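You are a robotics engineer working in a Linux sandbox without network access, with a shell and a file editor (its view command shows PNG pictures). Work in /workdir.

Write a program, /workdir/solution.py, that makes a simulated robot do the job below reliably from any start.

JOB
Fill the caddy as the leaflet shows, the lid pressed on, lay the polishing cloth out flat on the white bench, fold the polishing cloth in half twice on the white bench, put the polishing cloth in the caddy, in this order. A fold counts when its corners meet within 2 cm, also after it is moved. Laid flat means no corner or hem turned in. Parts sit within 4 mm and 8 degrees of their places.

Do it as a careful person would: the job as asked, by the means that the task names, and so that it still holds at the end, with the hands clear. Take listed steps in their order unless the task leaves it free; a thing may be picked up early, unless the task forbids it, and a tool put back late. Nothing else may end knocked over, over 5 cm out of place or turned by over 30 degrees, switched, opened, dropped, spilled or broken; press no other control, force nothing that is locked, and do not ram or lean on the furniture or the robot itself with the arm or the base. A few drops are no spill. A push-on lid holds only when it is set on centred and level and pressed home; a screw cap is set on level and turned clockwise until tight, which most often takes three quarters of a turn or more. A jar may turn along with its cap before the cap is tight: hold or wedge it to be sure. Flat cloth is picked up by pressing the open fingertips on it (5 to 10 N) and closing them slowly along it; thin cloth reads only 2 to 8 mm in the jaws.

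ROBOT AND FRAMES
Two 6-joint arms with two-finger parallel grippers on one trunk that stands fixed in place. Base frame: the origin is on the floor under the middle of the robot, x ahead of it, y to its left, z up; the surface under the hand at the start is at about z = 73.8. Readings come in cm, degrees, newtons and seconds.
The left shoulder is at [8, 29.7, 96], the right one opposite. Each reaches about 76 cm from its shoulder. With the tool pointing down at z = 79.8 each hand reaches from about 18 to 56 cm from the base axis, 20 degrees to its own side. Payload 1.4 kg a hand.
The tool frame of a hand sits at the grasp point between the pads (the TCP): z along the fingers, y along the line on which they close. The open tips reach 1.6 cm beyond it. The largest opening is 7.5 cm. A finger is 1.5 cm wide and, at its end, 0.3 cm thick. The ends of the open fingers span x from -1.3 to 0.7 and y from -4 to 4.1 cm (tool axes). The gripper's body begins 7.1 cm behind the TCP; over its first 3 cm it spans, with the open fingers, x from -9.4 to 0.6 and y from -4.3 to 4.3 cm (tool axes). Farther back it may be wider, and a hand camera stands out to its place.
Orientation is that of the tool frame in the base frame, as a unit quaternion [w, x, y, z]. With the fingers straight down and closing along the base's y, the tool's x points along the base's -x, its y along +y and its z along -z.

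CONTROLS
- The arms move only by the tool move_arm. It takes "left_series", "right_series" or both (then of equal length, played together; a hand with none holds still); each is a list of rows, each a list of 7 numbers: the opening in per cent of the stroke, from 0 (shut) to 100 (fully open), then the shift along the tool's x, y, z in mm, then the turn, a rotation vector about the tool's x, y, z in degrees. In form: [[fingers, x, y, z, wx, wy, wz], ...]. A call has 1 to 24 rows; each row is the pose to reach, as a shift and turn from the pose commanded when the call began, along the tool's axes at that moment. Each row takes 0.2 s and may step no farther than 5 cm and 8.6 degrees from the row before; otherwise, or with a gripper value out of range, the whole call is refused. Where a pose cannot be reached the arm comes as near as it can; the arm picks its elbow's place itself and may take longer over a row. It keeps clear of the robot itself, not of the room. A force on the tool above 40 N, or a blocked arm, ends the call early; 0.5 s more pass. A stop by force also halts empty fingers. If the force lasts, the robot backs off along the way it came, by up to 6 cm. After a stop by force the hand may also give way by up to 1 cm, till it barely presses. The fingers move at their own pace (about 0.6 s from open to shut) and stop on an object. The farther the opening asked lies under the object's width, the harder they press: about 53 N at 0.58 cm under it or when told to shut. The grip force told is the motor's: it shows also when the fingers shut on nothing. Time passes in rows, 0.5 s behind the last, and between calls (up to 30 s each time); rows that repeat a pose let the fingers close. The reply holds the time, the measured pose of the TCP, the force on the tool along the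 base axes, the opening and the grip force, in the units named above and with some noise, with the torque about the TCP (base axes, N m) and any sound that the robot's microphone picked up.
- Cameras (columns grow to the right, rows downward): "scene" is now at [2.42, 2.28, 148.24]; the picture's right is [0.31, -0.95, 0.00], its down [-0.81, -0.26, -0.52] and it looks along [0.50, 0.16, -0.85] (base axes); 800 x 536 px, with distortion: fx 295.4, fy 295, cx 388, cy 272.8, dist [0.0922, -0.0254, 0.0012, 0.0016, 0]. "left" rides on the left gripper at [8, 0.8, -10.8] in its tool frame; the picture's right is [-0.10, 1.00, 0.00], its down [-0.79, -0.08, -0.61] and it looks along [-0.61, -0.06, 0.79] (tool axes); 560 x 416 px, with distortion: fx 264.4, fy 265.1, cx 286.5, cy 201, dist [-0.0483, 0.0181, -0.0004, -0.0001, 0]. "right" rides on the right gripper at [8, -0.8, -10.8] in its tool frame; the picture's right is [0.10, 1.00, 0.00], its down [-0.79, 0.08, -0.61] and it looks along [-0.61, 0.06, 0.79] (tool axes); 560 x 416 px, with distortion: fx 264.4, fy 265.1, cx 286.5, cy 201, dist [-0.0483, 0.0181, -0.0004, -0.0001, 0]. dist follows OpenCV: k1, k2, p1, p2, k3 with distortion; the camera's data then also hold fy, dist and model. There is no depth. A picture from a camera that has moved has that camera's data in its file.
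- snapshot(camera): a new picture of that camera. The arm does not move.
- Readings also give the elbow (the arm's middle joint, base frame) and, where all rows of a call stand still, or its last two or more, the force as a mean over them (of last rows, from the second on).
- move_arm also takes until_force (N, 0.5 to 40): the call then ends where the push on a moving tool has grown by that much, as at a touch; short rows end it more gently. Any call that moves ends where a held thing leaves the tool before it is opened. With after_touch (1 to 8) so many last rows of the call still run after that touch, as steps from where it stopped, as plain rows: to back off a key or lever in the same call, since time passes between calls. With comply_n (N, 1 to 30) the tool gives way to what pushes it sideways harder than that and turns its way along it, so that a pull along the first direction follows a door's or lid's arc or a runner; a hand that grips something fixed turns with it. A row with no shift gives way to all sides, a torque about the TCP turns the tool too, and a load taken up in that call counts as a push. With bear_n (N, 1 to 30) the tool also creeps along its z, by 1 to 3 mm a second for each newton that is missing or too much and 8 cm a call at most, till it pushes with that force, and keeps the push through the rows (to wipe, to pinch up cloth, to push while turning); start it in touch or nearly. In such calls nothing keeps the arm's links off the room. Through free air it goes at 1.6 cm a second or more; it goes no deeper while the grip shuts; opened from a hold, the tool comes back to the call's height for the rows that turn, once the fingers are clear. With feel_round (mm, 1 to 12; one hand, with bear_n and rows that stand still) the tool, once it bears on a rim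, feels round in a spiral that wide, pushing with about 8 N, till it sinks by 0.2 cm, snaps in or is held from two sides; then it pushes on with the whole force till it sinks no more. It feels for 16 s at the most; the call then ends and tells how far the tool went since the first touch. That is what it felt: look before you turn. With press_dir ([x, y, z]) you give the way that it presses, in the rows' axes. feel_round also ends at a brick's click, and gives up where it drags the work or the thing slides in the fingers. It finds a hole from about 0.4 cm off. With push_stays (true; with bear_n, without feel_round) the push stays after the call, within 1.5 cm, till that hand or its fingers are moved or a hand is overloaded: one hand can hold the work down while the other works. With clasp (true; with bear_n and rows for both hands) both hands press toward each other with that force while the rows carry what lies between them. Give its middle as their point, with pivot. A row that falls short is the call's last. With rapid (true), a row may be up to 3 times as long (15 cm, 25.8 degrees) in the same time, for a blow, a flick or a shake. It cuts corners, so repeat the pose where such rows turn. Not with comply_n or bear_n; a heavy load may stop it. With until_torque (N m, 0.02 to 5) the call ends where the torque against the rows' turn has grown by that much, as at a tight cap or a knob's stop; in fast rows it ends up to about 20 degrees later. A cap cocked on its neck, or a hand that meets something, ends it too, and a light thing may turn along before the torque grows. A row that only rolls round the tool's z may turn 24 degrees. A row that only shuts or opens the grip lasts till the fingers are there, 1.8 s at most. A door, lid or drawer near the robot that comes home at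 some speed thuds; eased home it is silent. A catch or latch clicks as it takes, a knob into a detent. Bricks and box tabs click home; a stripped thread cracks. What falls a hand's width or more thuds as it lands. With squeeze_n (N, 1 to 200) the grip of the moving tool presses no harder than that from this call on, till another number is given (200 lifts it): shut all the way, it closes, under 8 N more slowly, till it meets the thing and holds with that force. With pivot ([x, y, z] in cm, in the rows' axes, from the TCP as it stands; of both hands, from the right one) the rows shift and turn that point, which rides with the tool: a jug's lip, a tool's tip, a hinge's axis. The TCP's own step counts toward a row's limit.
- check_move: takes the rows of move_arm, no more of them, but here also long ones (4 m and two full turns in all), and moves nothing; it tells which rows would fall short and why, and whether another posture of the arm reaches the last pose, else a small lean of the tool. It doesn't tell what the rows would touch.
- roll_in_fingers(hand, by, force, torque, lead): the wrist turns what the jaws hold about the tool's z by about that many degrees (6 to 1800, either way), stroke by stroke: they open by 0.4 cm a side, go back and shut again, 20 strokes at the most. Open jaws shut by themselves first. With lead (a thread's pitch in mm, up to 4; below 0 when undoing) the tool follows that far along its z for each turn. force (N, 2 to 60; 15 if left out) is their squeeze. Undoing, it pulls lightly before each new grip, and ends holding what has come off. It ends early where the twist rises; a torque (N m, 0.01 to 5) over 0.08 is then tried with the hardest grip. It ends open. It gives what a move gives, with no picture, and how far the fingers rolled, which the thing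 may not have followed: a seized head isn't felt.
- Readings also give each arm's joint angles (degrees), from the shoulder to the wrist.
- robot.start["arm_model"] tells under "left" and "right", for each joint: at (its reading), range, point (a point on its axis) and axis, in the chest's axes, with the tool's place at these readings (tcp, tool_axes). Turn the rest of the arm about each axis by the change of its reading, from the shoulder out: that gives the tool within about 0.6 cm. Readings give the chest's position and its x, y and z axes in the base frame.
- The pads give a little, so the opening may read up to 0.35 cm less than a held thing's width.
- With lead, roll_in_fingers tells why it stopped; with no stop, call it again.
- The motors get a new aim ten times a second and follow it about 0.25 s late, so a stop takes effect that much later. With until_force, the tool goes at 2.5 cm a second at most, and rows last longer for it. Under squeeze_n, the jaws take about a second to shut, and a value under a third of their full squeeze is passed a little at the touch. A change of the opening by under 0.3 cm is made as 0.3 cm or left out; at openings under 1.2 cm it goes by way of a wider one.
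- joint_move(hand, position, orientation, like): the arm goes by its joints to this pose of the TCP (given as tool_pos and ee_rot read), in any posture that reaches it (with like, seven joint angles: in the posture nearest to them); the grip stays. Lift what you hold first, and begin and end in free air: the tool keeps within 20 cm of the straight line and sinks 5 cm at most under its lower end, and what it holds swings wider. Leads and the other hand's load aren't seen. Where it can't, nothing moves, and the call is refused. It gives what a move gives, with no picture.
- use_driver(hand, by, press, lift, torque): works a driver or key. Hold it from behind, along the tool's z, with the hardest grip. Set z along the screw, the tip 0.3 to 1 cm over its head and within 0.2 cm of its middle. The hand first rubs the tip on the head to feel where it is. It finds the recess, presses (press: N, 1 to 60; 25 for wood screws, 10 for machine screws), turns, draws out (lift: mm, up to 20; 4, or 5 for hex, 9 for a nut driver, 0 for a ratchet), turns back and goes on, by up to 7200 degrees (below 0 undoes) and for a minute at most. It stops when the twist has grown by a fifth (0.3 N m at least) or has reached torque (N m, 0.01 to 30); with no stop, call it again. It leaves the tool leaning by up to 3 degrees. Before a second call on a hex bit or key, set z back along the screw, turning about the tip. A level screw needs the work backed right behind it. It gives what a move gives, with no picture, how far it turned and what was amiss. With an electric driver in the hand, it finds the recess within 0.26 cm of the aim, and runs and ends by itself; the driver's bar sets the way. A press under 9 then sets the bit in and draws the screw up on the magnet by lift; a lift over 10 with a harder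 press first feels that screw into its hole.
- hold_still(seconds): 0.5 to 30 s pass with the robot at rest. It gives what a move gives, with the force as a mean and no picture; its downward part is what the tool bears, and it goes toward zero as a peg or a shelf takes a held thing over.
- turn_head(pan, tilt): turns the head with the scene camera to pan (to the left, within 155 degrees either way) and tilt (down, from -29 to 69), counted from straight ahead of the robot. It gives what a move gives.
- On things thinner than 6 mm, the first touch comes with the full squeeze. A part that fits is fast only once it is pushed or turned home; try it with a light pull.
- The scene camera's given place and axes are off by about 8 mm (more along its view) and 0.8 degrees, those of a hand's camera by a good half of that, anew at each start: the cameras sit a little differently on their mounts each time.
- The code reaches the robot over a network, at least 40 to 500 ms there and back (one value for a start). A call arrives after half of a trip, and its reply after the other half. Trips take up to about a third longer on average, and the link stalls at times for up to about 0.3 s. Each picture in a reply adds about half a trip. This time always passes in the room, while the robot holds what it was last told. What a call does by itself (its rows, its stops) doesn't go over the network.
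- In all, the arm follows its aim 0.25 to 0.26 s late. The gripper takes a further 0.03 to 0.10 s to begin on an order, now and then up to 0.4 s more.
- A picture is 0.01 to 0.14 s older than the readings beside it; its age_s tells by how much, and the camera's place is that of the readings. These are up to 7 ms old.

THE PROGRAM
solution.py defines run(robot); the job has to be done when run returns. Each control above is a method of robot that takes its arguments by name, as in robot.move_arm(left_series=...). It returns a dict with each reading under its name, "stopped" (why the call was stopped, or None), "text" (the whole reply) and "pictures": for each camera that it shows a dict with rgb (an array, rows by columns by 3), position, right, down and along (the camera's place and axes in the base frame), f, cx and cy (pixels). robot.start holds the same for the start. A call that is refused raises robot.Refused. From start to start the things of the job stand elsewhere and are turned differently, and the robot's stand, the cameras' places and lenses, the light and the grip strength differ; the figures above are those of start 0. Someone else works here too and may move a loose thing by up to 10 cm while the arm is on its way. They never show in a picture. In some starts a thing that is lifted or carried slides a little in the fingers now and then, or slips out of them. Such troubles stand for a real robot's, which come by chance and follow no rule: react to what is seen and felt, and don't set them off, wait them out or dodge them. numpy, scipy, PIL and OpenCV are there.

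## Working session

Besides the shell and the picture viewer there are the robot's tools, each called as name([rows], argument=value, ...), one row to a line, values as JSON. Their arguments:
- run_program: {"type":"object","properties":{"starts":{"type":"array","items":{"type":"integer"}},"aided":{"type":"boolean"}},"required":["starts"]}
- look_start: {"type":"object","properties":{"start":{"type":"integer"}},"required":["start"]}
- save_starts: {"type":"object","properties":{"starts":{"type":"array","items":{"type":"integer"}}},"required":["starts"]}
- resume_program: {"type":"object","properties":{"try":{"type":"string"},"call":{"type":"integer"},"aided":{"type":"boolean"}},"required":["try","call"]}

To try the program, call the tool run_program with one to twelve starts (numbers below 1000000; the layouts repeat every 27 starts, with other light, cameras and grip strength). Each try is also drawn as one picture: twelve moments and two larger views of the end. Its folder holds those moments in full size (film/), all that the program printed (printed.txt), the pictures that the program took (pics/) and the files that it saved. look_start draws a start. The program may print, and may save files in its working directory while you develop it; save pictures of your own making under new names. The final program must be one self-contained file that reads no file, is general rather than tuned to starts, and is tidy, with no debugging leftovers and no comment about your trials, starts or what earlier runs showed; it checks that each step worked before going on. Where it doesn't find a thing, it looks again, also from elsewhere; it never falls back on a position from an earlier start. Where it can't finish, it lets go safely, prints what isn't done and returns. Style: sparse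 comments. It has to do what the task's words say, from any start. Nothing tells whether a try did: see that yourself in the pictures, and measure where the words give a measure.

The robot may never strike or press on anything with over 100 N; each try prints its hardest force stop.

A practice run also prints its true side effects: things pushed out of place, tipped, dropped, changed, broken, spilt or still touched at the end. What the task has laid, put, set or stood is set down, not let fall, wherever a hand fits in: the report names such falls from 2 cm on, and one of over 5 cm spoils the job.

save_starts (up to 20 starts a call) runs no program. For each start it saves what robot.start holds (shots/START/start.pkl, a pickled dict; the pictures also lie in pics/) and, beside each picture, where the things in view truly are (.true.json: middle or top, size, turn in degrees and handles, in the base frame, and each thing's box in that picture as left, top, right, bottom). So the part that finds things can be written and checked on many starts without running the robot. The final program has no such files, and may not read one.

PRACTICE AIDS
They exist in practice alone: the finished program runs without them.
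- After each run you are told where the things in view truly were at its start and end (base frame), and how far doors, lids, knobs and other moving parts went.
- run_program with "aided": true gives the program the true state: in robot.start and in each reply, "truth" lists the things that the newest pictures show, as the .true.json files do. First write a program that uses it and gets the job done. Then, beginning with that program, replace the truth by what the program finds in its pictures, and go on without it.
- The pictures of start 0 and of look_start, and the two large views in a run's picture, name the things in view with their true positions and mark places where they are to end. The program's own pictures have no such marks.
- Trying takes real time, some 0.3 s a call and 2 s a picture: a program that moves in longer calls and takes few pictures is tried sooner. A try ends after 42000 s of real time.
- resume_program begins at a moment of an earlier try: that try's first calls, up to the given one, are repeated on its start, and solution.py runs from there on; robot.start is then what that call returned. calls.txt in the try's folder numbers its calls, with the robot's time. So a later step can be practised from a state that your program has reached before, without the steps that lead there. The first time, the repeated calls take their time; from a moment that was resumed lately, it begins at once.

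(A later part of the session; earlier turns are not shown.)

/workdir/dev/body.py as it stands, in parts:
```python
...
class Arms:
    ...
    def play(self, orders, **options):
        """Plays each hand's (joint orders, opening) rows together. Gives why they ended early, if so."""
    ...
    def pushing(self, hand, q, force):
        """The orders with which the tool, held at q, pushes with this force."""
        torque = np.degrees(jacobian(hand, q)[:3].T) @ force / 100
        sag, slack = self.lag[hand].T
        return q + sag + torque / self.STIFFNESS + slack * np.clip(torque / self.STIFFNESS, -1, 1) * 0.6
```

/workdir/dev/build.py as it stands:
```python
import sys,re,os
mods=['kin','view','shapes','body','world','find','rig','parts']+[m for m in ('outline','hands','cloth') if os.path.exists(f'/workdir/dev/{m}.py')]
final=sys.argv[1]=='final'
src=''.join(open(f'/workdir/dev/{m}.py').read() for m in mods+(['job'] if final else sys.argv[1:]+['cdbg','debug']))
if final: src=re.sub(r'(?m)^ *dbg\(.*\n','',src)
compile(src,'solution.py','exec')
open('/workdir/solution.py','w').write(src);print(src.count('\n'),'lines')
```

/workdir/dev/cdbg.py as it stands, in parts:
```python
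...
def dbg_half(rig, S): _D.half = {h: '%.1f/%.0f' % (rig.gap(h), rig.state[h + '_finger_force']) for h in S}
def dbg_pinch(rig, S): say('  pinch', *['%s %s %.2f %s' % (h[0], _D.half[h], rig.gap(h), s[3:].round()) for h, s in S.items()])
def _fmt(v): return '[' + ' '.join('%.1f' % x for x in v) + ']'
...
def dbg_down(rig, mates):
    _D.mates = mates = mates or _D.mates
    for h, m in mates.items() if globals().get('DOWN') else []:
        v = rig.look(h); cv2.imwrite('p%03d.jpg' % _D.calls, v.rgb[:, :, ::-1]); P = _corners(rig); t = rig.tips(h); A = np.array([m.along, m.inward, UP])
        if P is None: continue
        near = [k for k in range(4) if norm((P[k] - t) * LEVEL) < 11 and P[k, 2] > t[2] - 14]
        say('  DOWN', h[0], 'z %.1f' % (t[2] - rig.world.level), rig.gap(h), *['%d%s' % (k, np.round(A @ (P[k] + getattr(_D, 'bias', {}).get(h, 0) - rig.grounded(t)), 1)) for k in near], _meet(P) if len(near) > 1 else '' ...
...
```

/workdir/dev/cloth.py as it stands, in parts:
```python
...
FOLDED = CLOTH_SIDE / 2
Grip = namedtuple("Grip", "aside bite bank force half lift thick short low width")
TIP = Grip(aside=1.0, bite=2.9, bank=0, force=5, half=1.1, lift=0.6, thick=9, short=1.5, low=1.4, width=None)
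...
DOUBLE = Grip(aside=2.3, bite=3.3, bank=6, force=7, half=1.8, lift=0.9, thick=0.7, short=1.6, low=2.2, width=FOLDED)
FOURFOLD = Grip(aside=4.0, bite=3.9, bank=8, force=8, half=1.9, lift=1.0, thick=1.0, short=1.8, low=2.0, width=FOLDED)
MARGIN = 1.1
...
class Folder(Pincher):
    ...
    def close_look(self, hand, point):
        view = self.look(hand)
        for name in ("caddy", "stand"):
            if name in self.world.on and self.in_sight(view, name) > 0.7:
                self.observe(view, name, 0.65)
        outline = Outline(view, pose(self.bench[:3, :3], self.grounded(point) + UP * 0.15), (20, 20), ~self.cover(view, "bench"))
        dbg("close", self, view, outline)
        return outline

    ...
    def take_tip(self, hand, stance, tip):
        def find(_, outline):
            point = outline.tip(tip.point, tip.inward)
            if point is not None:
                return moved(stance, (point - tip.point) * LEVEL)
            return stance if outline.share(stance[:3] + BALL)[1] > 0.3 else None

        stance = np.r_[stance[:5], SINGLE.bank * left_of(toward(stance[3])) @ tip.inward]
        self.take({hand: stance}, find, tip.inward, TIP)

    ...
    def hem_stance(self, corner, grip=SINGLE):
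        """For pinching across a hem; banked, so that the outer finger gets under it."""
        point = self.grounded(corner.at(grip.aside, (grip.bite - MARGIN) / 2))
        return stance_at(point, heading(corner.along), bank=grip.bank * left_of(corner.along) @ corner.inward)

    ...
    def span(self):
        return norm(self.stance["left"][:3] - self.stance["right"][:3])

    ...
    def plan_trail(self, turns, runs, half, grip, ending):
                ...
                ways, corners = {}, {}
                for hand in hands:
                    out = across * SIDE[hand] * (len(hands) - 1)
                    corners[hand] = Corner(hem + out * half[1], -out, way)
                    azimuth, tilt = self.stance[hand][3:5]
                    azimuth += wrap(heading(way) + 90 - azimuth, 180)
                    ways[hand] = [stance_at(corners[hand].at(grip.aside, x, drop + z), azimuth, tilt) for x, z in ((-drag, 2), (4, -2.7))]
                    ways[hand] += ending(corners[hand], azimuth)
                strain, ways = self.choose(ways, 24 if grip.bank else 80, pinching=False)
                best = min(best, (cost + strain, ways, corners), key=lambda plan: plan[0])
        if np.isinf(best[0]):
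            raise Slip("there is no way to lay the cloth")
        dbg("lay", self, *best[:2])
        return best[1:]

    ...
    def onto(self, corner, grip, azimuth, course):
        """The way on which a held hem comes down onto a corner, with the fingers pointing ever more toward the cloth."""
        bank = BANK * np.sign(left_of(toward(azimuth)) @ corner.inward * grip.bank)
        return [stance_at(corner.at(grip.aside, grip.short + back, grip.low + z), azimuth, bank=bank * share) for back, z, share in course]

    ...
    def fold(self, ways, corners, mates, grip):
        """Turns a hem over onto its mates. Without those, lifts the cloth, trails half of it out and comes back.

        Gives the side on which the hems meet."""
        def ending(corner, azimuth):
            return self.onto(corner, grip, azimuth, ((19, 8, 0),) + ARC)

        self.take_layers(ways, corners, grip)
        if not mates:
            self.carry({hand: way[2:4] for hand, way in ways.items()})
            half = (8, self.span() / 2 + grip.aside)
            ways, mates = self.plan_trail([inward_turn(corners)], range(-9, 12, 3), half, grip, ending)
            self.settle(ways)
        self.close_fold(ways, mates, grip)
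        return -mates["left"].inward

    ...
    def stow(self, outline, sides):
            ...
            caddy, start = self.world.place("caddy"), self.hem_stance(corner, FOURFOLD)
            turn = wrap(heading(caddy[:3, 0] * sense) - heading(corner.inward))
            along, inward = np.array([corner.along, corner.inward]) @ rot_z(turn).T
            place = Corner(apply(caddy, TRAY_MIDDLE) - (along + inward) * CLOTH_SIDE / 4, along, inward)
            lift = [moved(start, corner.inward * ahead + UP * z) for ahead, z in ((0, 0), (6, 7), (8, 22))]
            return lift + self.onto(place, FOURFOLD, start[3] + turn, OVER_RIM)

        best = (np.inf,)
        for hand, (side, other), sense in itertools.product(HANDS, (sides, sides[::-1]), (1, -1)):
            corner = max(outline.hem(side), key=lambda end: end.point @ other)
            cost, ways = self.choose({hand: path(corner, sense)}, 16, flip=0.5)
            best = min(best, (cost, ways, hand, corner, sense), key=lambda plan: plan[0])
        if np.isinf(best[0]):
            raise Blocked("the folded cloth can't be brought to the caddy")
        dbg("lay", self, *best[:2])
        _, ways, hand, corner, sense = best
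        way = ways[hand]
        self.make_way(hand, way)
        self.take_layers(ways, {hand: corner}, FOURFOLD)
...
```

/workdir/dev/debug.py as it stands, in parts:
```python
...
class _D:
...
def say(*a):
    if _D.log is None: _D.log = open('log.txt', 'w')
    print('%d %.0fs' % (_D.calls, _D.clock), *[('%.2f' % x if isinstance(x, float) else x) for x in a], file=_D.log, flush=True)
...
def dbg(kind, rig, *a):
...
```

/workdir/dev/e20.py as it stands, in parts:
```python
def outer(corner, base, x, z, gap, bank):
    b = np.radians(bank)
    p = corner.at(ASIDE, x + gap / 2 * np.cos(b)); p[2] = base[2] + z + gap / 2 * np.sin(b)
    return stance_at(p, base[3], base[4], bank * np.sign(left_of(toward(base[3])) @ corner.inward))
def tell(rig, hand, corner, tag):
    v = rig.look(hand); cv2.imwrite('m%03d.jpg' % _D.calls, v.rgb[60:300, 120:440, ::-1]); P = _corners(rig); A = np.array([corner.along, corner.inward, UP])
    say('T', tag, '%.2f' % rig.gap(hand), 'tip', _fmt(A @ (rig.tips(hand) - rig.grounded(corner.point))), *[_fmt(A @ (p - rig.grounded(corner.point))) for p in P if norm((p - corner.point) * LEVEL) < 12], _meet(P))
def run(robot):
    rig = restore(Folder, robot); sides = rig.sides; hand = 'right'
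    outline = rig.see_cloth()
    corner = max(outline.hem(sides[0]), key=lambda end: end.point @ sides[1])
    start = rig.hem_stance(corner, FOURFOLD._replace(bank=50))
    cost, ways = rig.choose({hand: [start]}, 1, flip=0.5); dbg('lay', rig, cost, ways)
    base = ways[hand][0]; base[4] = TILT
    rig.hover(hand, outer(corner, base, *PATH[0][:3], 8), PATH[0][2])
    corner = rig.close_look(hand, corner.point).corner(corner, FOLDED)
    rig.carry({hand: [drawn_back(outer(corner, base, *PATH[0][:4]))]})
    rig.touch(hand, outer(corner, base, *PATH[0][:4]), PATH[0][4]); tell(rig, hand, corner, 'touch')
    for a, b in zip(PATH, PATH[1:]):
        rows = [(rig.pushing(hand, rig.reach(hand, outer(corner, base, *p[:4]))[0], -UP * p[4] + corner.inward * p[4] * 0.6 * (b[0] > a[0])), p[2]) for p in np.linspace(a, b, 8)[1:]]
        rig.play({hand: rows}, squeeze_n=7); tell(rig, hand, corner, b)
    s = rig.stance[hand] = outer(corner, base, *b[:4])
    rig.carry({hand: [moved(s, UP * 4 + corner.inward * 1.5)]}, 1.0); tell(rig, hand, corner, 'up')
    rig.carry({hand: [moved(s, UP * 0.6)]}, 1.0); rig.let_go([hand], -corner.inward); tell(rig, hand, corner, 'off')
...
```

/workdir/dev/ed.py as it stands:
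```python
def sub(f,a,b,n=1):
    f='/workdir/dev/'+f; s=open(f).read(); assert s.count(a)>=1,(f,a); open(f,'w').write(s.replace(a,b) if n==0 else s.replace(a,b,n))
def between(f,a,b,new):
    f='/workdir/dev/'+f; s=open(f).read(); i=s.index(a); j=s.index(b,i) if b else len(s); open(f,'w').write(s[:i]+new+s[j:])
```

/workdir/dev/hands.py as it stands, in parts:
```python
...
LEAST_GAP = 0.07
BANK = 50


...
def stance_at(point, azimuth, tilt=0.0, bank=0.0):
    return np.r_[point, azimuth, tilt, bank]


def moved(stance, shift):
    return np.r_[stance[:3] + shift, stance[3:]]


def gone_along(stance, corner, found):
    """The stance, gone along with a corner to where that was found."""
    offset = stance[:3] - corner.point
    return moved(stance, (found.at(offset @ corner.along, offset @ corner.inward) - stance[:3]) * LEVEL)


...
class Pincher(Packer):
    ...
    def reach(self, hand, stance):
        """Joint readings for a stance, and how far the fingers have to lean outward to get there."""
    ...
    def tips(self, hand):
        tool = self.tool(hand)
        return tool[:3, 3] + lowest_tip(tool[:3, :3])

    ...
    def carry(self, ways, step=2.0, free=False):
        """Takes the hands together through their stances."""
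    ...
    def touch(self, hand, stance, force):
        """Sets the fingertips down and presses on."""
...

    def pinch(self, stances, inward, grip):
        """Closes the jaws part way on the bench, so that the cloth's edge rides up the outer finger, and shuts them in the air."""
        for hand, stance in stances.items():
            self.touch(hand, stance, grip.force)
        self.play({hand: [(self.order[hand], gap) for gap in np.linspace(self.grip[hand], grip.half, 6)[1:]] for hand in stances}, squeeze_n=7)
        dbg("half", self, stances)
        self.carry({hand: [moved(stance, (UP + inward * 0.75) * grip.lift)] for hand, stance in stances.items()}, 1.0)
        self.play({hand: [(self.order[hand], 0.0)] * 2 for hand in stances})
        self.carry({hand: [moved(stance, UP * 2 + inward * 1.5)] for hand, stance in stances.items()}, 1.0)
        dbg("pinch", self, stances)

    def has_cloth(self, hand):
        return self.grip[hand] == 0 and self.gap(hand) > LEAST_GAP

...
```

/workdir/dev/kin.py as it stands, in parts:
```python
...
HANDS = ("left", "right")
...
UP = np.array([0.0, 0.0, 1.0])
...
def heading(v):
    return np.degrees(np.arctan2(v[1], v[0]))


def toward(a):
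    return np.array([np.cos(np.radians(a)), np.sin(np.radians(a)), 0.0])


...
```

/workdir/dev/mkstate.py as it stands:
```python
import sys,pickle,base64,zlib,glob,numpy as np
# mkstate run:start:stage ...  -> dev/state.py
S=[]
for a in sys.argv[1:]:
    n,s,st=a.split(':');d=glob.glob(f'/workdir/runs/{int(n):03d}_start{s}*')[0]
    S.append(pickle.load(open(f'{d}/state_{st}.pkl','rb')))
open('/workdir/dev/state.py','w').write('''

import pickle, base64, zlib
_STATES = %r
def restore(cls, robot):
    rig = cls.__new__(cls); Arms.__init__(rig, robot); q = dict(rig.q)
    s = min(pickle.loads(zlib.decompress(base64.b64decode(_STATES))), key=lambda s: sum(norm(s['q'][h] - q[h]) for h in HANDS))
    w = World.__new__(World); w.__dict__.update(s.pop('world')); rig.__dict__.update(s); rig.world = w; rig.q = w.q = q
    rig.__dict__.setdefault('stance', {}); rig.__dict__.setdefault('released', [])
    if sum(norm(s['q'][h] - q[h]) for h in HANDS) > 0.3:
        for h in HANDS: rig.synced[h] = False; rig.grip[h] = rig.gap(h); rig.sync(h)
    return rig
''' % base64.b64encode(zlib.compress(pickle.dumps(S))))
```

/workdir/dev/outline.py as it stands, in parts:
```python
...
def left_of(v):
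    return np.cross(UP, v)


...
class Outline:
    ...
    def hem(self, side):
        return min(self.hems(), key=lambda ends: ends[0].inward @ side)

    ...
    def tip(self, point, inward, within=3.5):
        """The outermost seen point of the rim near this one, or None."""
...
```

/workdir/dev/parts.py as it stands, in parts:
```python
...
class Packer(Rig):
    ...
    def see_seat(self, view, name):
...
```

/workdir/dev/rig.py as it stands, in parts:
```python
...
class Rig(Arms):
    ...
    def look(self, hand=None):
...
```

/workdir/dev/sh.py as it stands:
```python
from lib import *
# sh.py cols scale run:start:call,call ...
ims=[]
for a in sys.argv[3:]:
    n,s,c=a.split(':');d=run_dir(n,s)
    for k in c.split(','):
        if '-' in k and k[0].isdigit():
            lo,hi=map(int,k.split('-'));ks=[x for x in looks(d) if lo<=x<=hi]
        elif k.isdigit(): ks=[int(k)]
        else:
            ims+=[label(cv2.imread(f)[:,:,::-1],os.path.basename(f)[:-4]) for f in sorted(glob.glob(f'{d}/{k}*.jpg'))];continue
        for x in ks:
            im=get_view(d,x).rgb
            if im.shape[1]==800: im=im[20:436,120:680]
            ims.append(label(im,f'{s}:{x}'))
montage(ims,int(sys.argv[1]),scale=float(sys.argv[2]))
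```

View /workdir/v/a.png

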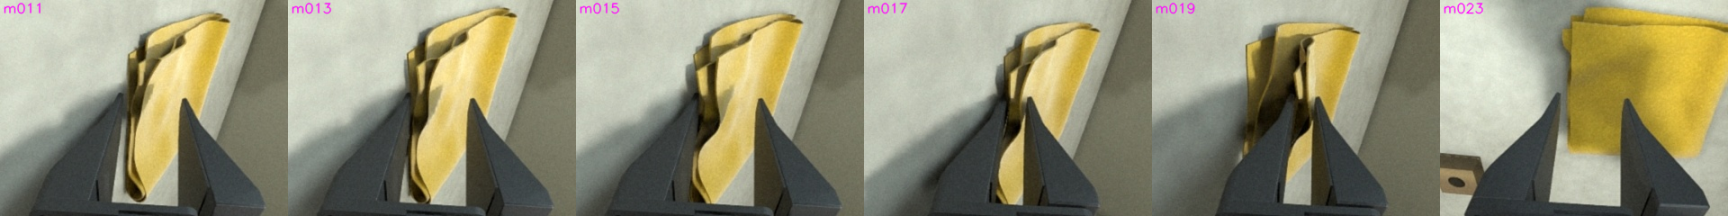

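```bash
cd /workdir/dev; cat > e_.py <<'EOF'
from ed import *
sub('cloth.py','''        for hand, (side, other), sense in itertools.product(HANDS, (sides, sides[::-1]), (1, -1)):
            corner = max(outline.hem(side), key=lambda end: end.point @ other)
''','''        for hand, corner, sense in itertools.product(HANDS, outline.hem(-sides[1])[:1], (1, -1)):
''')
sub('cloth.py','FOURFOLD = Grip(aside=4.0,','FOURFOLD = Grip(aside=7.4,')
sub('cloth.py','thick=1.0, short=1.8','thick=1.6, short=1.8')
sub('cdbg.py','< 11 and P[k, 2]','< (11 if len(mates) > 1 else 30) and P[k, 2]')
EOF
cp cloth.py cloth_b.py; python e_.py; python build.py state c7
```

```text
2797 lines
```

resume_program(try="072_start62", call=351, aided=true)

```text
start 62: the program ran to its end; ended at 749 s after 29 calls; force stops 0; side effects: none; picture: runs/076_start62/film.png
truly, at the start (base frame, cm): caddy middle [43.3, -35.8, 74.8], turned 95.0 degrees; beeswax tin middle [40.4, -9.2, 75.5], turned -154.0 degrees; round wax brush middle [62.6, -11.0, 78.8], turned -18.0 degrees; small oil flask middle [43.5, -20.6, 77.4], turned 171.0 degrees; cork block middle [62.1, 7.3, 75.7], turned 7.0 degrees; tin lid middle [54.2, 1.4, 73.8], turned 74.0 degrees; polishing cloth middle [45.7, 29.8, 75.3], its own corners [[49.3, 26.7, 73.4], [53.8, 34.4, 76.4], [46.0, 34.9, 74.5], [32.7, 26.7, 73.4]], 24% lying open; white bench top [60.1, -1.3, 73.3], turned -88.0 degrees; caddy top [47.2, -35.4, 73.9], turned 95.0 degrees; brush stand middle [53.6, -14.5, 74.5], turned -88.0 degrees
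truly, at the end (base frame, cm): caddy middle [43.3, -35.9, 74.8], turned 95.0 degrees; beeswax tin middle [33.1, -43.9, 76.1], turned 151.0 degrees; round wax brush middle [32.6, -38.8, 79.4], turned -83.0 degrees; small oil flask middle [32.3, -34.4, 78.0], turned -144.0 degrees; cork block middle [31.7, -28.9, 76.3], turned -84.0 degrees; tin lid middle [33.1, -43.9, 78.0], turned 10.0 degrees; polishing cloth middle [46.3, -35.1, 74.4], its own corners [[37.9, -30.8, 74.6], [38.4, -30.7, 74.9], [38.4, -28.9, 74.0], [39.2, -28.0, 74.8]], 28% lying open; white bench top [60.1, -1.3, 73.3], turned -88.0 degrees; caddy top [47.3, -35.5, 73.9], turned 95.0 degrees
G26 MEET [0.6 1.4] all 3.1 xy 3.1 real 130s
```

```bash
cd /workdir/dev; ./ll; python sh.py 5 0.6 76:62:4-60
```

```text
3 701s CLOTH 2 area 0.26 flaw 0.60 [ 0.8  0.3  0.2 -0.1] 0.90 0.10 open 0.26 [0.9 1.9 0.1 0.6] MEET [1.3 1.4] all 1.9 xy 1.7
3 701s   lay 1.33 r [22 40]>[21 88] roll 43>12 tilt 24 bank 40 lean 0
5 709s   corner [0.5 0.7] seen-true [  0.5 -13.9  -0.8]
9 717s   ! {'stopped': 'stopped in row 5 (right hand): the held thing left the tool; the commanded pose is now the measur
12 721s   pinch r 1.8/0 0.42 [85. 24.  8.]
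16 724s   DOWN r z 6.6 0.42 0[-8.3  7.1  0.8] 1[-7.6  7.5  1.4] 2[-8.   7.4  0.1] 3[-6.9  8.2  0.5] MEET [1.  1.4] all 1.8 xy 1.8
21 732s   DOWN r z 22.5 0.40 0[-1.6  6.8 10.8] 1[ 0.2  6.9 11.2] 2[-3.7  6.3  9. ] MEET [1.8 3. ] all 4.5 xy 4.0
24 740s   DOWN r z 2.7 0.40 0[10.7  9.5  1.3] 1[10.8  8.9  1.6] 2[12.7  9.   0.7] 3[13.4  8.1  1.5] MEET [0.7 1.4] all 3.1 xy 3.1
27 745s   DOWN r z 9.6 4.00 0[12.7  9.4  1.3] 1[12.7  8.9  1.6] 2[14.5  8.8  0.7] 3[15.4  8.   1.5] MEET [0.6 1.4] all 3.1 xy 3.1
29 749s END MEET [0.6 1.4] all 3.1 xy 3.1
```

View /workdir/v/a.png

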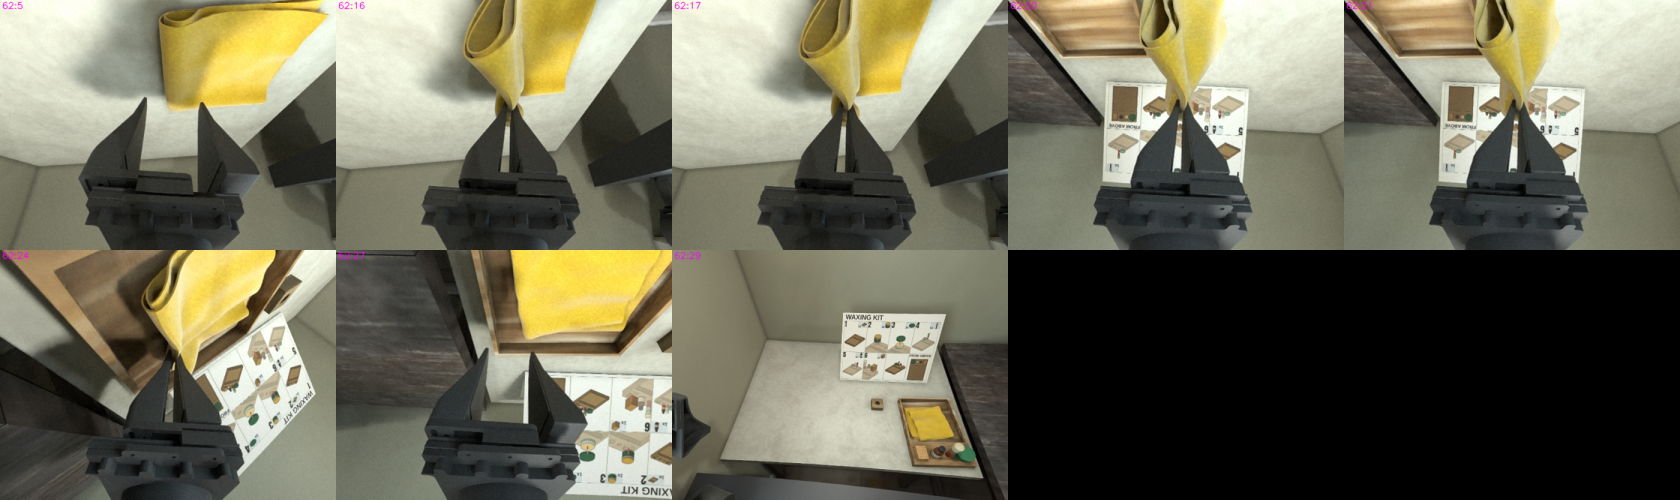

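```bash
cd /workdir/dev; cp cloth_b.py cloth.py; sed -i 's/^PATH = .*/PATH = [(-1.1, 0, 5.2, 8, 7), (-0.5, 0, 4, 10.5, 7), (0, 0, 3, 14, 7), (0.5, 0, 2, 21, 7), (1.3, 1, 2, 21, 0), (2.2, 1.3, 0, 21, 0)]/; s/ + corner.inward \* p\[4\] \* 0.6 \* (b\[0\] > a\[0\])//; s/np.linspace(a, b, 8)/np.linspace(a, b, 4)/; s/60:300, 120:440/90:240, 190:380/' e20.py; python build.py state e20
```

```text
2811 lines
```

resume_program(try="072_start62", call=351, aided=true)

```text
start 62: the program ran to its end; ended at 729 s after 26 calls; force stops 0; side effects: none; picture: runs/077_start62/film.png
truly, at the start (base frame, cm): caddy middle [43.3, -35.8, 74.8], turned 95.0 degrees; beeswax tin middle [40.4, -9.2, 75.5], turned -154.0 degrees; round wax brush middle [62.6, -11.0, 78.8], turned -18.0 degrees; small oil flask middle [43.5, -20.6, 77.4], turned 171.0 degrees; cork block middle [62.1, 7.3, 75.7], turned 7.0 degrees; tin lid middle [54.2, 1.4, 73.8], turned 74.0 degrees; polishing cloth middle [45.7, 29.8, 75.3], its own corners [[49.3, 26.7, 73.4], [53.8, 34.4, 76.4], [46.0, 34.9, 74.5], [32.7, 26.7, 73.4]], 24% lying open; white bench top [60.1, -1.3, 73.3], turned -88.0 degrees; caddy top [47.2, -35.4, 73.9], turned 95.0 degrees; brush stand middle [53.6, -14.5, 74.5], turned -88.0 degrees
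truly, at the end (base frame, cm): caddy middle [43.3, -35.8, 74.8], turned 95.0 degrees; round wax brush middle [32.6, -38.7, 79.4], turned -82.0 degrees; cork block middle [31.7, -28.9, 76.3], turned -84.0 degrees; tin lid middle [33.1, -43.9, 78.0], turned 10.0 degrees; polishing cloth middle [39.8, 6.8, 73.8], its own corners [[34.0, -0.8, 74.7], [33.5, -0.4, 75.0], [33.3, -0.4, 73.4], [32.4, 0.7, 74.0]], 27% lying open; white bench top [60.1, -1.3, 73.3], turned -88.0 degrees; caddy top [47.2, -35.4, 73.9], turned 95.0 degrees; brush stand middle [53.6, -14.5, 74.5], turned -88.0 degrees; leaflet middle [77.6, -17.3, 86.6], turned -88.0 degrees
G26 real 65s
```

```bash
cd /workdir/dev; ./ll 190 4 2 | tail -8
```

```text
10 712s T touch 5.22 tip [2.9 1.4 0.6] [1.0 -0.1 1.1] [0.5 0.7 1.8] [0.6 0.1 0.1] [-0.1 1.1 0.7] MEET [1.1 1.4] all 1.8 xy 1.6
12 713s T (-0.5, 0, 4, 10.5, 7) 4.02 tip [2.9 1.0 0.5] [1.1 -0.5 0.8] [0.6 0.2 1.5] [0.7 -0.1 0.1] [-0.1 1.0 0.4] MEET [1.  1.5] all 2.0 xy 1.9
14 715s T (0, 0, 3, 14, 7) 3.12 tip [2.8 0.6 0.6] [1.2 -0.8 0.7] [1.0 -0.7 1.6] [0.7 -0.2 0.1] [-0.2 0.8 0.3] MEET [0.9 1.4] all 2.3 xy 2.1
16 716s T (0.5, 0, 2, 21, 7) 1.90 tip [2.8 0.1 0.6] [1.1 -1.1 0.5] [1.0 -1.1 1.4] [0.8 -0.5 0.1] [-0.1 0.5 0.4] MEET [0.9 1.4] all 2.2 xy 2.0
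18 718s T (1.3, 1, 2, 21, 0) 1.90 tip [2.6 1.6 1.1] [0.9 0.5 1.1] [0.7 0.6 1.6] [0.6 0.7 0.3] [-0.4 1.6 0.6] MEET [0.5 1.5] all 1.9 xy 1.8
20 720s T (2.2, 1.3, 0, 21, 0) 0.28 tip [3.0 2.0 1.3] [1.7 1.6 2.3] [1.3 1.6 2.7] [0.4 0.7 0.1] [-0.5 1.8 0.8] MEET [0.6 1.6] all 2.9 xy 2.2
22 722s T up 0.28 tip [2.9 3.6 4.8] [1.6 3.0 5.8] [1.2 3.1 6.2] [0.4 0.7 0.1] [-0.5 2.0 1.1] MEET [0.6 1.9] all 6.6 xy 2.6
26 728s T off 3.98 tip [3.0 0.3 8.7] [1.0 0.2 1.4] [0.5 0.7 1.7] [0.3 0.7 0.1] [-0.5 1.8 0.7] MEET [0.7 1.5] all 2.3 xy 2.2
```

View /workdir/v/a.png

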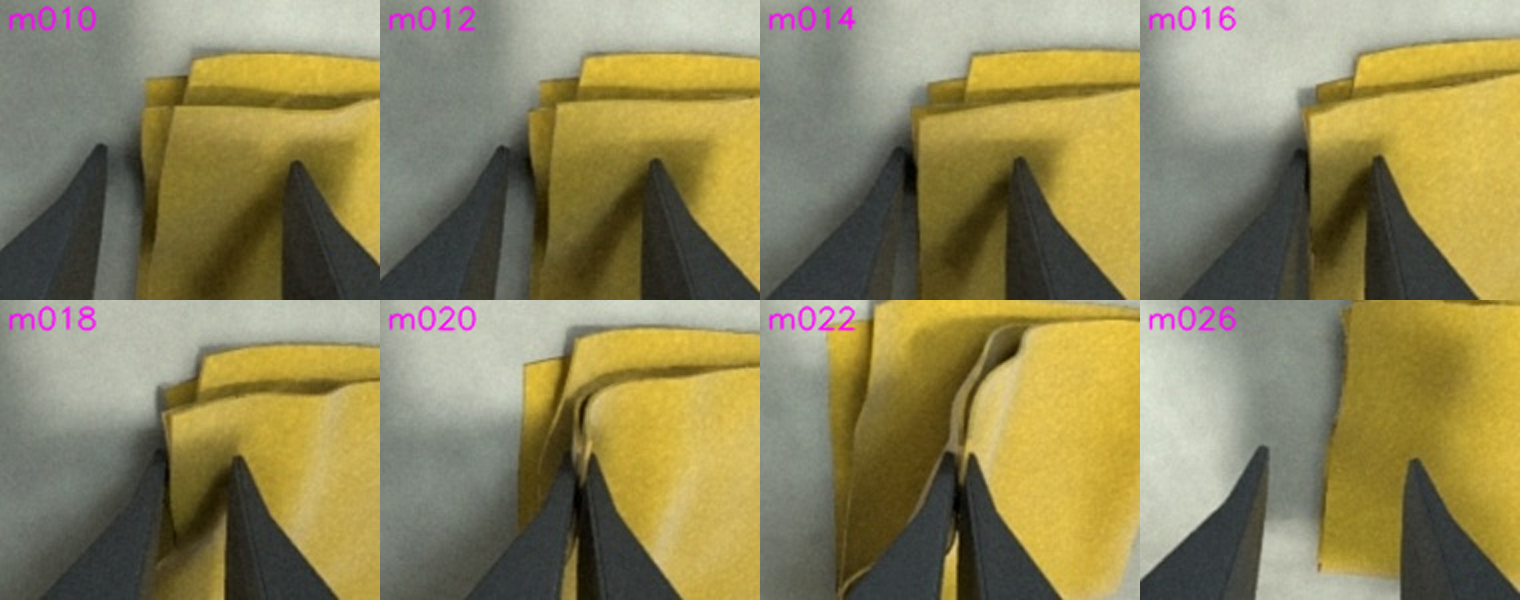

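```bash
cd /workdir/dev; python - <<'EOF'
from ed import *
sub('e20.py','''    for a, b in zip(PATH''','''    for seq in (SWEEP, SWEEP[::-1]):
        zs = []
        for bank in seq:
            rig.play({hand: [(rig.pushing(hand, rig.reach(hand, outer(corner, base, *PATH[0][:3], bank))[0], -UP * PATH[0][4]), PATH[0][2])]}); zs.append(rig.tips(hand)[2] - rig.world.level)
        say('V', seq, np.array(zs))
    for a, b in zip(PATH''')
between('e20.py','PATH = [','','''SWEEP = [-4, -2, 0, 2, 4, 6, 8, 10, 12]
PATH = [(-1.1, 0, 5.2, 3.5, 8), (0.1, 0, 4, 5, 8), (1.1, 0, 3, 7.5, 8), (2.1, 0, 2, 11, 8), (2.8, 1, 2, 11, 0), (3.8, 1.2, 0, 11, 0)]
''')
EOF
python build.py state e20
```

```text
2817 lines
```

resume_program(try="072_start62", call=351, aided=true)

```text
start 62: the program ran to its end; ended at 745 s after 44 calls; force stops 0; side effects: none; picture: runs/078_start62/film.png
truly, at the start (base frame, cm): caddy middle [43.3, -35.8, 74.8], turned 95.0 degrees; beeswax tin middle [40.4, -9.2, 75.5], turned -154.0 degrees; round wax brush middle [62.6, -11.0, 78.8], turned -18.0 degrees; small oil flask middle [43.5, -20.6, 77.4], turned 171.0 degrees; cork block middle [62.1, 7.3, 75.7], turned 7.0 degrees; tin lid middle [54.2, 1.4, 73.8], turned 74.0 degrees; polishing cloth middle [45.7, 29.8, 75.3], its own corners [[49.3, 26.7, 73.4], [53.8, 34.4, 76.4], [46.0, 34.9, 74.5], [32.7, 26.7, 73.4]], 24% lying open; white bench top [60.1, -1.3, 73.3], turned -88.0 degrees; caddy top [47.2, -35.4, 73.9], turned 95.0 degrees; brush stand middle [53.6, -14.5, 74.5], turned -88.0 degrees
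truly, at the end (base frame, cm): caddy middle [43.3, -35.8, 74.8], turned 95.0 degrees; beeswax tin middle [33.1, -43.9, 76.1], turned 151.0 degrees; round wax brush middle [32.6, -38.7, 79.4], turned -82.0 degrees; tin lid middle [33.1, -43.9, 78.0], turned 10.0 degrees; polishing cloth middle [39.8, 7.2, 73.8], its own corners [[33.8, 0.0, 74.9], [32.9, 0.4, 74.9], [33.0, 0.7, 73.4], [31.8, 1.4, 74.0]], 27% lying open; white bench top [60.1, -1.3, 73.3], turned -88.0 degrees; caddy top [47.2, -35.4, 73.9], turned 95.0 degrees; brush stand middle [53.6, -14.5, 74.5], turned -88.0 degrees; leaflet middle [77.6, -17.3, 86.6], turned -88.0 degrees
G26 real 133s
```

```bash
cd /workdir/dev; ./ll 190 4 2 | tail -10
```

```text
19 720s V [-4, -2, 0, 2, 4, 6, 8, 10, 12] [0.67 0.67 0.59 0.47 0.4  0.41 0.47 0.59 0.71]
28 728s V [12, 10, 8, 6, 4, 2, 0, -2, -4] [0.69 0.66 0.55 0.42 0.37 0.42 0.51 0.59 0.67]
30 729s T (0.1, 0, 4, 5, 8) 3.98 tip [2.9 1.8 0.4] [1.0 -0.1 1.0] [0.4 0.5 1.3] [0.6 -0.0 0.1] [-0.1 1.2 0.9] MEET [0.9 1.6] all 1.8 xy 1.8
32 731s T (1.1, 0, 3, 7.5, 8) 2.90 tip [2.9 2.3 0.4] [1.4 -0.1 1.2] [0.5 0.6 1.5] [1.0 0.1 0.1] [-0.0 1.0 0.9] MEET [1.1 1.6] all 1.8 xy 1.8
33 733s   ! {'stopped': 'stopped in row 3 (right hand): the held thing left the tool; the commanded pose is now the measur
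34 733s T (2.1, 0, 2, 11, 8) 1.92 tip [2.8 2.5 0.8] [1.2 0.6 2.0] [0.6 1.0 2.6] [1.2 1.1 0.3] [-0.3 1.2 0.5] MEET [1.  1.5] all 2.4 xy 1.7
36 735s T (2.8, 1, 2, 11, 0) 1.92 tip [2.7 3.1 0.7] [1.2 1.3 2.2] [0.5 1.6 2.6] [1.1 1.6 0.3] [-0.4 1.8 0.6] MEET [0.9 1.5] all 2.4 xy 1.7
38 737s T (3.8, 1.2, 0, 11, 0) 0.54 tip [2.9 3.4 0.8] [1.7 2.9 3.2] [0.5 2.9 3.2] [1.4 2.7 1.2] [-0.2 2.5 1.5] MEET [1.2 1.6] all 2.5 xy 1.9
40 739s T up 0.48 tip [3.0 5.0 4.3] [1.6 4.3 6.6] [0.6 4.9 6.7] [1.3 4.4 4.9] [-0.2 4.3 5.2] MEET [1.2 1.5] all 2.3 xy 1.8
44 744s T off 3.96 tip [3.1 1.9 8.4] [0.9 1.1 1.6] [-0.0 1.5 1.6] [0.1 1.8 0.1] [-1.1 2.6 0.7] MEET [1.  1.5] all 2.6 xy 2.4
```

View /workdir/v/a.png

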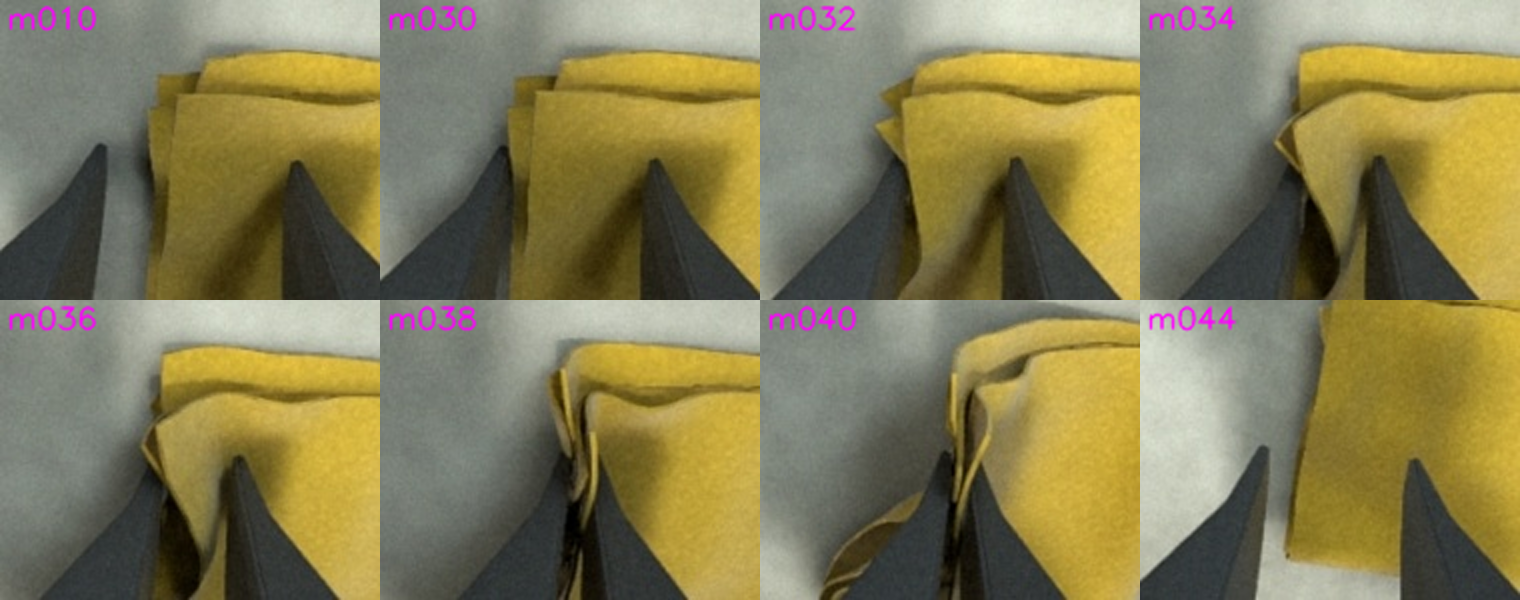

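```bash
cd /workdir/dev; python - <<'EOF'
from ed import *
between('hands.py','    def pinch(self','    def has_cloth','''    def bear(self, rows, force, **options):
        """Presses on through each hand's rows of (stance, opening)."""
        self.play({hand: [(self.pushing(hand, self.reach(hand, stance)[0], -UP * force), gap) for stance, gap in series]
                   for hand, series in rows.items()}, **options)

    def level_jaws(self, stances, force):
        """Rocks the open jaws to feel at which bank both fingertips bear."""
        heights = []
        for rock in (-5, 5):
            self.bear({hand: [(banked(stance, stance[5] + rock), self.grip[hand])] for hand, stance in stances.items()}, force)
            heights.append({hand: self.tips(hand)[2] for hand in stances})
        dbg("level", self, {hand: 50 * (heights[0][hand] - heights[1][hand]) / self.grip[hand] for hand in stances})
        return {hand: banked(stance, stance[5] + np.clip(50 * (heights[0][hand] - heights[1][hand]) / self.grip[hand], -4, 4))
                for hand, stance in stances.items()}

    def pinch(self, stances, inward, grip):
        """One finger pins the cloth while the other pushes its edge up; then the jaws shut in the air."""
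        def closing(stance, gap):
            rise = np.degrees(LAYER * grip.layers * (1 / gap - 1 / opening)) * left_of(toward(stance[3])) @ inward
            return banked(moved(stance, inward * (opening - gap) / 2), stance[5] + rise) if grip.layers else stance

        opening = grip.bite + MARGIN
        for hand, stance in stances.items():
            self.touch(hand, stance, grip.force)
        if grip.layers:
            stances = self.level_jaws(stances, grip.force)
        gaps = np.r_[opening, np.linspace(opening, grip.half, 6)]
        self.bear({hand: [(closing(stance, gap), gap) for gap in gaps] for hand, stance in stances.items()}, grip.force, squeeze_n=7)
        dbg("half", self, stances)
        stances = {hand: closing(stance, grip.half) for hand, stance in stances.items()}
        self.stance.update(stances)
        self.carry({hand: [moved(stance, (UP + inward * 0.75) * grip.lift)] for hand, stance in stances.items()}, 1.0)
        self.play({hand: [(self.order[hand], 0.0)] * 2 for hand in stances})
        self.carry({hand: [moved(stance, UP * 2 + inward * 1.5)] for hand, stance in stances.items()}, 1.0)
        dbg("pinch", self, stances)

    def uncurl(self, hands, inward):
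        """Lets the hanging cloth's weight undo the bend that the pinch has put in its hem."""
        self.carry({hand: [banked(self.stance[hand], UNCURL * np.sign(left_of(toward(self.stance[hand][3])) @ inward)), self.stance[hand]]
                    for hand in hands})

''')
sub('hands.py','''def gone_along(''','''def banked(stance, bank):
    return np.r_[stance[:5], bank]


def gone_along(''')
sub('hands.py','BANK = 50\n','LAYER = 0.1\nMARGIN = 1.1\nBANK = 50\nUNCURL = 80\n')
between('cloth.py','Grip = namedtuple','RELAID','''Grip = namedtuple("Grip", "aside bite layers force half lift thick short low width")
TIP = Grip(aside=1.0, bite=2.9, layers=0, force=5, half=1.1, lift=0.6, thick=9, short=1.5, low=1.4, width=None)
SINGLE = Grip(aside=3.0, bite=3.0, layers=1, force=6.5, half=1.5, lift=0.5, thick=0.55, short=1.5, low=1.9, width=None)
DOUBLE = Grip(aside=2.3, bite=3.3, layers=2, force=7, half=1.7, lift=0.7, thick=0.7, short=1.6, low=2.2, width=FOLDED)
FOURFOLD = Grip(aside=4.0, bite=3.8, layers=4, force=8, half=1.9, lift=0.8, thick=1.0, short=1.8, low=2.0, width=FOLDED)
''')
sub('cloth.py','stance = np.r_[stance[:5], SINGLE.bank * left_of(toward(stance[3])) @ tip.inward]','stance = banked(stance, 4 * left_of(toward(stance[3])) @ tip.inward)')
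sub('cloth.py','''        return stance_at(point, heading(corner.along), bank=grip.bank * left_of(corner.along) @ corner.inward)''','''        bank = np.degrees(LAYER * grip.layers / (grip.bite + MARGIN))
        return stance_at(point, heading(corner.along), bank=bank * left_of(corner.along) @ corner.inward)''')
sub('cloth.py','24 if grip.bank else 80','24 if grip.layers else 80')
sub('cloth.py','@ corner.inward * grip.bank)','@ corner.inward * grip.layers)')
sub('cloth.py','''            half = (8, self.span()''','''            self.uncurl(HANDS, self.site[:3, 0])
            half = (8, self.span()''')
sub('cloth.py','''        view = self.look(hand)
        if not self.see_seat(view, None)''','''        self.uncurl([hand], np.sign(way[0, 5]) * left_of(toward(way[3, 3])))
        view = self.look(hand)
        if not self.see_seat(view, None)''')
open('cdbg.py','a').write('''def dbg_level(rig, b): _D.level = ' '.join('%.1f' % v for v in b.values())
''')
sub('cdbg.py',"for h, s in S.items()])","for h, s in S.items()], getattr(_D, 'level', ''))")
EOF
grep -n 'grip.bank' cloth.py hands.py; python mkstate.py 72:62:s114 72:62:s60 70:62:s237 70:57:s293 73:57:s62; python build.py state c7
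```

```text
2838 lines
```

resume_program(try="072_start62", call=351, aided=true)

```text
start 62: the program ran to its end; ended at 798 s after 55 calls; force stops 0; side effects: none; picture: runs/079_start62/film.png
truly, at the start (base frame, cm): caddy middle [43.3, -35.8, 74.8], turned 95.0 degrees; beeswax tin middle [40.4, -9.2, 75.5], turned -154.0 degrees; round wax brush middle [62.6, -11.0, 78.8], turned -18.0 degrees; small oil flask middle [43.5, -20.6, 77.4], turned 171.0 degrees; cork block middle [62.1, 7.3, 75.7], turned 7.0 degrees; tin lid middle [54.2, 1.4, 73.8], turned 74.0 degrees; polishing cloth middle [45.7, 29.8, 75.3], its own corners [[49.3, 26.7, 73.4], [53.8, 34.4, 76.4], [46.0, 34.9, 74.5], [32.7, 26.7, 73.4]], 24% lying open; white bench top [60.1, -1.3, 73.3], turned -88.0 degrees; caddy top [47.2, -35.4, 73.9], turned 95.0 degrees; brush stand middle [53.6, -14.5, 74.5], turned -88.0 degrees
truly, at the end (base frame, cm): caddy middle [43.2, -35.5, 74.8], turned 96.0 degrees; beeswax tin middle [33.2, -43.7, 76.1], turned 151.0 degrees; round wax brush middle [32.6, -38.6, 79.4], turned -82.0 degrees; small oil flask middle [32.3, -34.2, 78.0], turned -143.0 degrees; cork block middle [31.6, -28.7, 76.3], turned -83.0 degrees; tin lid middle [33.2, -43.7, 78.0], turned 11.0 degrees; polishing cloth middle [45.3, -37.9, 75.2], its own corners [[39.6, -28.0, 74.5], [40.5, -27.4, 76.1], [40.4, -48.4, 73.4], [42.7, -29.5, 74.0]], 31% lying open; white bench top [60.1, -1.3, 73.3], turned -88.0 degrees; caddy top [47.2, -35.1, 73.9], turned 96.0 degrees
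G26 24:a layer of the cloth stayed behind G26 MEET [ 1.9 19. ] all 21.2 xy 21.0 real 276s
```

```bash
cd /workdir/dev; ./ll
```

```text
3 701s CLOTH 2 area 0.26 flaw 0.60 [ 0.8  0.3  0.2 -0.1] 0.90 0.10 open 0.26 [0.9 1.9 0.1 0.6] MEET [1.3 1.4] all 1.9 xy 1.7
3 701s   lay 0.02 r [ 9 43]>[17 77] roll 42>6 tilt 0 bank -50 lean 0
5 710s   corner [ 0.1 -0.3] seen-true [-0.9 -0.1 -0.5]
12 720s   ! {'stopped': 'stopped in row 1 (right hand): the held thing left the tool; the commanded pose is now the measur
13 721s   ! {'stopped': 'stopped in row 1 (right hand): the held thing left the tool; the commanded pose is now the measur
16 724s   pinch r 2.8/3 0.42 [ 90.   0. -10.] 2.1
20 727s   DOWN r z 7.0 0.40 0[-4.3 -0.7  8.9] 1[-2.4 -0.2 10.7] 2[-5.4 -5.3  0.1] 3[-2.7 -1.2  6.8] MEET [2.7 8.3] all 12.2 xy 6.0
24 734s SLIP a layer of the cloth stayed behind
26 738s CLOTH 2 area 0.26 flaw 0.61 [-0.3  0.2  0.3  0.6] 0.90 0.20 open 0.26 [0.9 2.1 0.1 0.3] MEET [1.7 1.4] all 2.3 xy 2.2
26 738s   lay 0.02 r [ 9 43]>[17 77] roll 33>6 tilt 0 bank -50 lean 0
28 747s   corner [-0.  -0.4] seen-true [-0.5 -0.5  0. ]
37 760s   pinch r 2.4/5 0.48 [ 82.   0. -10.] 1.9
39 762s   DOWN r z 6.8 0.46 0[-3.9 -1.2  8.4] 1[-2.5 -0.6 10. ] 2[-2.8 -2.6  6.4] 3[-1.6 -1.9  6.5] MEET [2.2 1.4] all 4.2 xy 2.4
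47 781s   DOWN r z 21.6 0.40 0[-0.3 -4.9 22.9] 1[-1.1 -3.7 24.4] 3[ 0.3 -2.4 21. ] MEET [ 2.1 22.1] all 25.3 xy 8.1
50 790s   DOWN r z 2.6 0.40 0[ 0.9 -4.4  2.7] 1[ 1.4 -3.4  4.9] 2[-18.7  -0.8   0.1] 3[-0.2 -1.8  1.4] MEET [ 2.5 18.6] all 20.9 xy 20.3
53 794s   DOWN r z 9.3 3.98 0[-0.9 -3.8  1.2] 1[-0.2 -3.   2.8] 2[-21.   -0.1   0.1] 3[-2.  -0.5  0.7] MEET [ 1.9 19. ] all 21.2 xy 21.0
55 798s END MEET [ 1.9 19. ] all 21.2 xy 21.0
```

resume_program(try="070_start62", call=237, aided=true)

```text
start 62: the program ran to its end; ended at 815 s after 177 calls; force stops 0; side effects: none; picture: runs/080_start62/film.png
truly, at the start (base frame, cm): caddy middle [43.3, -35.8, 74.8], turned 95.0 degrees; beeswax tin middle [40.4, -9.2, 75.5], turned -154.0 degrees; round wax brush middle [62.6, -11.0, 78.8], turned -18.0 degrees; small oil flask middle [43.5, -20.6, 77.4], turned 171.0 degrees; cork block middle [62.1, 7.3, 75.7], turned 7.0 degrees; tin lid middle [54.2, 1.4, 73.8], turned 74.0 degrees; polishing cloth middle [45.7, 29.8, 75.3], its own corners [[49.3, 26.7, 73.4], [53.8, 34.4, 76.4], [46.0, 34.9, 74.5], [32.7, 26.7, 73.4]], 24% lying open; white bench top [60.1, -1.3, 73.3], turned -88.0 degrees; caddy top [47.2, -35.4, 73.9], turned 95.0 degrees; brush stand middle [53.6, -14.5, 74.5], turned -88.0 degrees
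truly, at the end (base frame, cm): caddy middle [43.2, -35.5, 74.8], turned 96.0 degrees; beeswax tin middle [33.2, -43.7, 76.1], turned 152.0 degrees; round wax brush middle [32.6, -38.5, 79.4], turned -82.0 degrees; small oil flask middle [32.3, -34.1, 78.0], turned -143.0 degrees; cork block middle [31.6, -28.7, 76.3], turned -83.0 degrees; tin lid middle [33.2, -43.7, 78.0], turned 11.0 degrees; polishing cloth middle [46.0, -36.9, 75.2], its own corners [[40.6, -26.5, 74.0], [39.2, -26.6, 74.2], [41.5, -50.2, 73.4], [43.7, -30.0, 74.0]], 32% lying open; white bench top [60.1, -1.3, 73.3], turned -88.0 degrees; caddy top [47.2, -35.1, 73.9], turned 96.0 degrees
a99 F51 F50 G27 128:a layer of the cloth stayed behind G27 MEET [ 1.4 20.3] all 23.7 xy 23.7 real 923s
```

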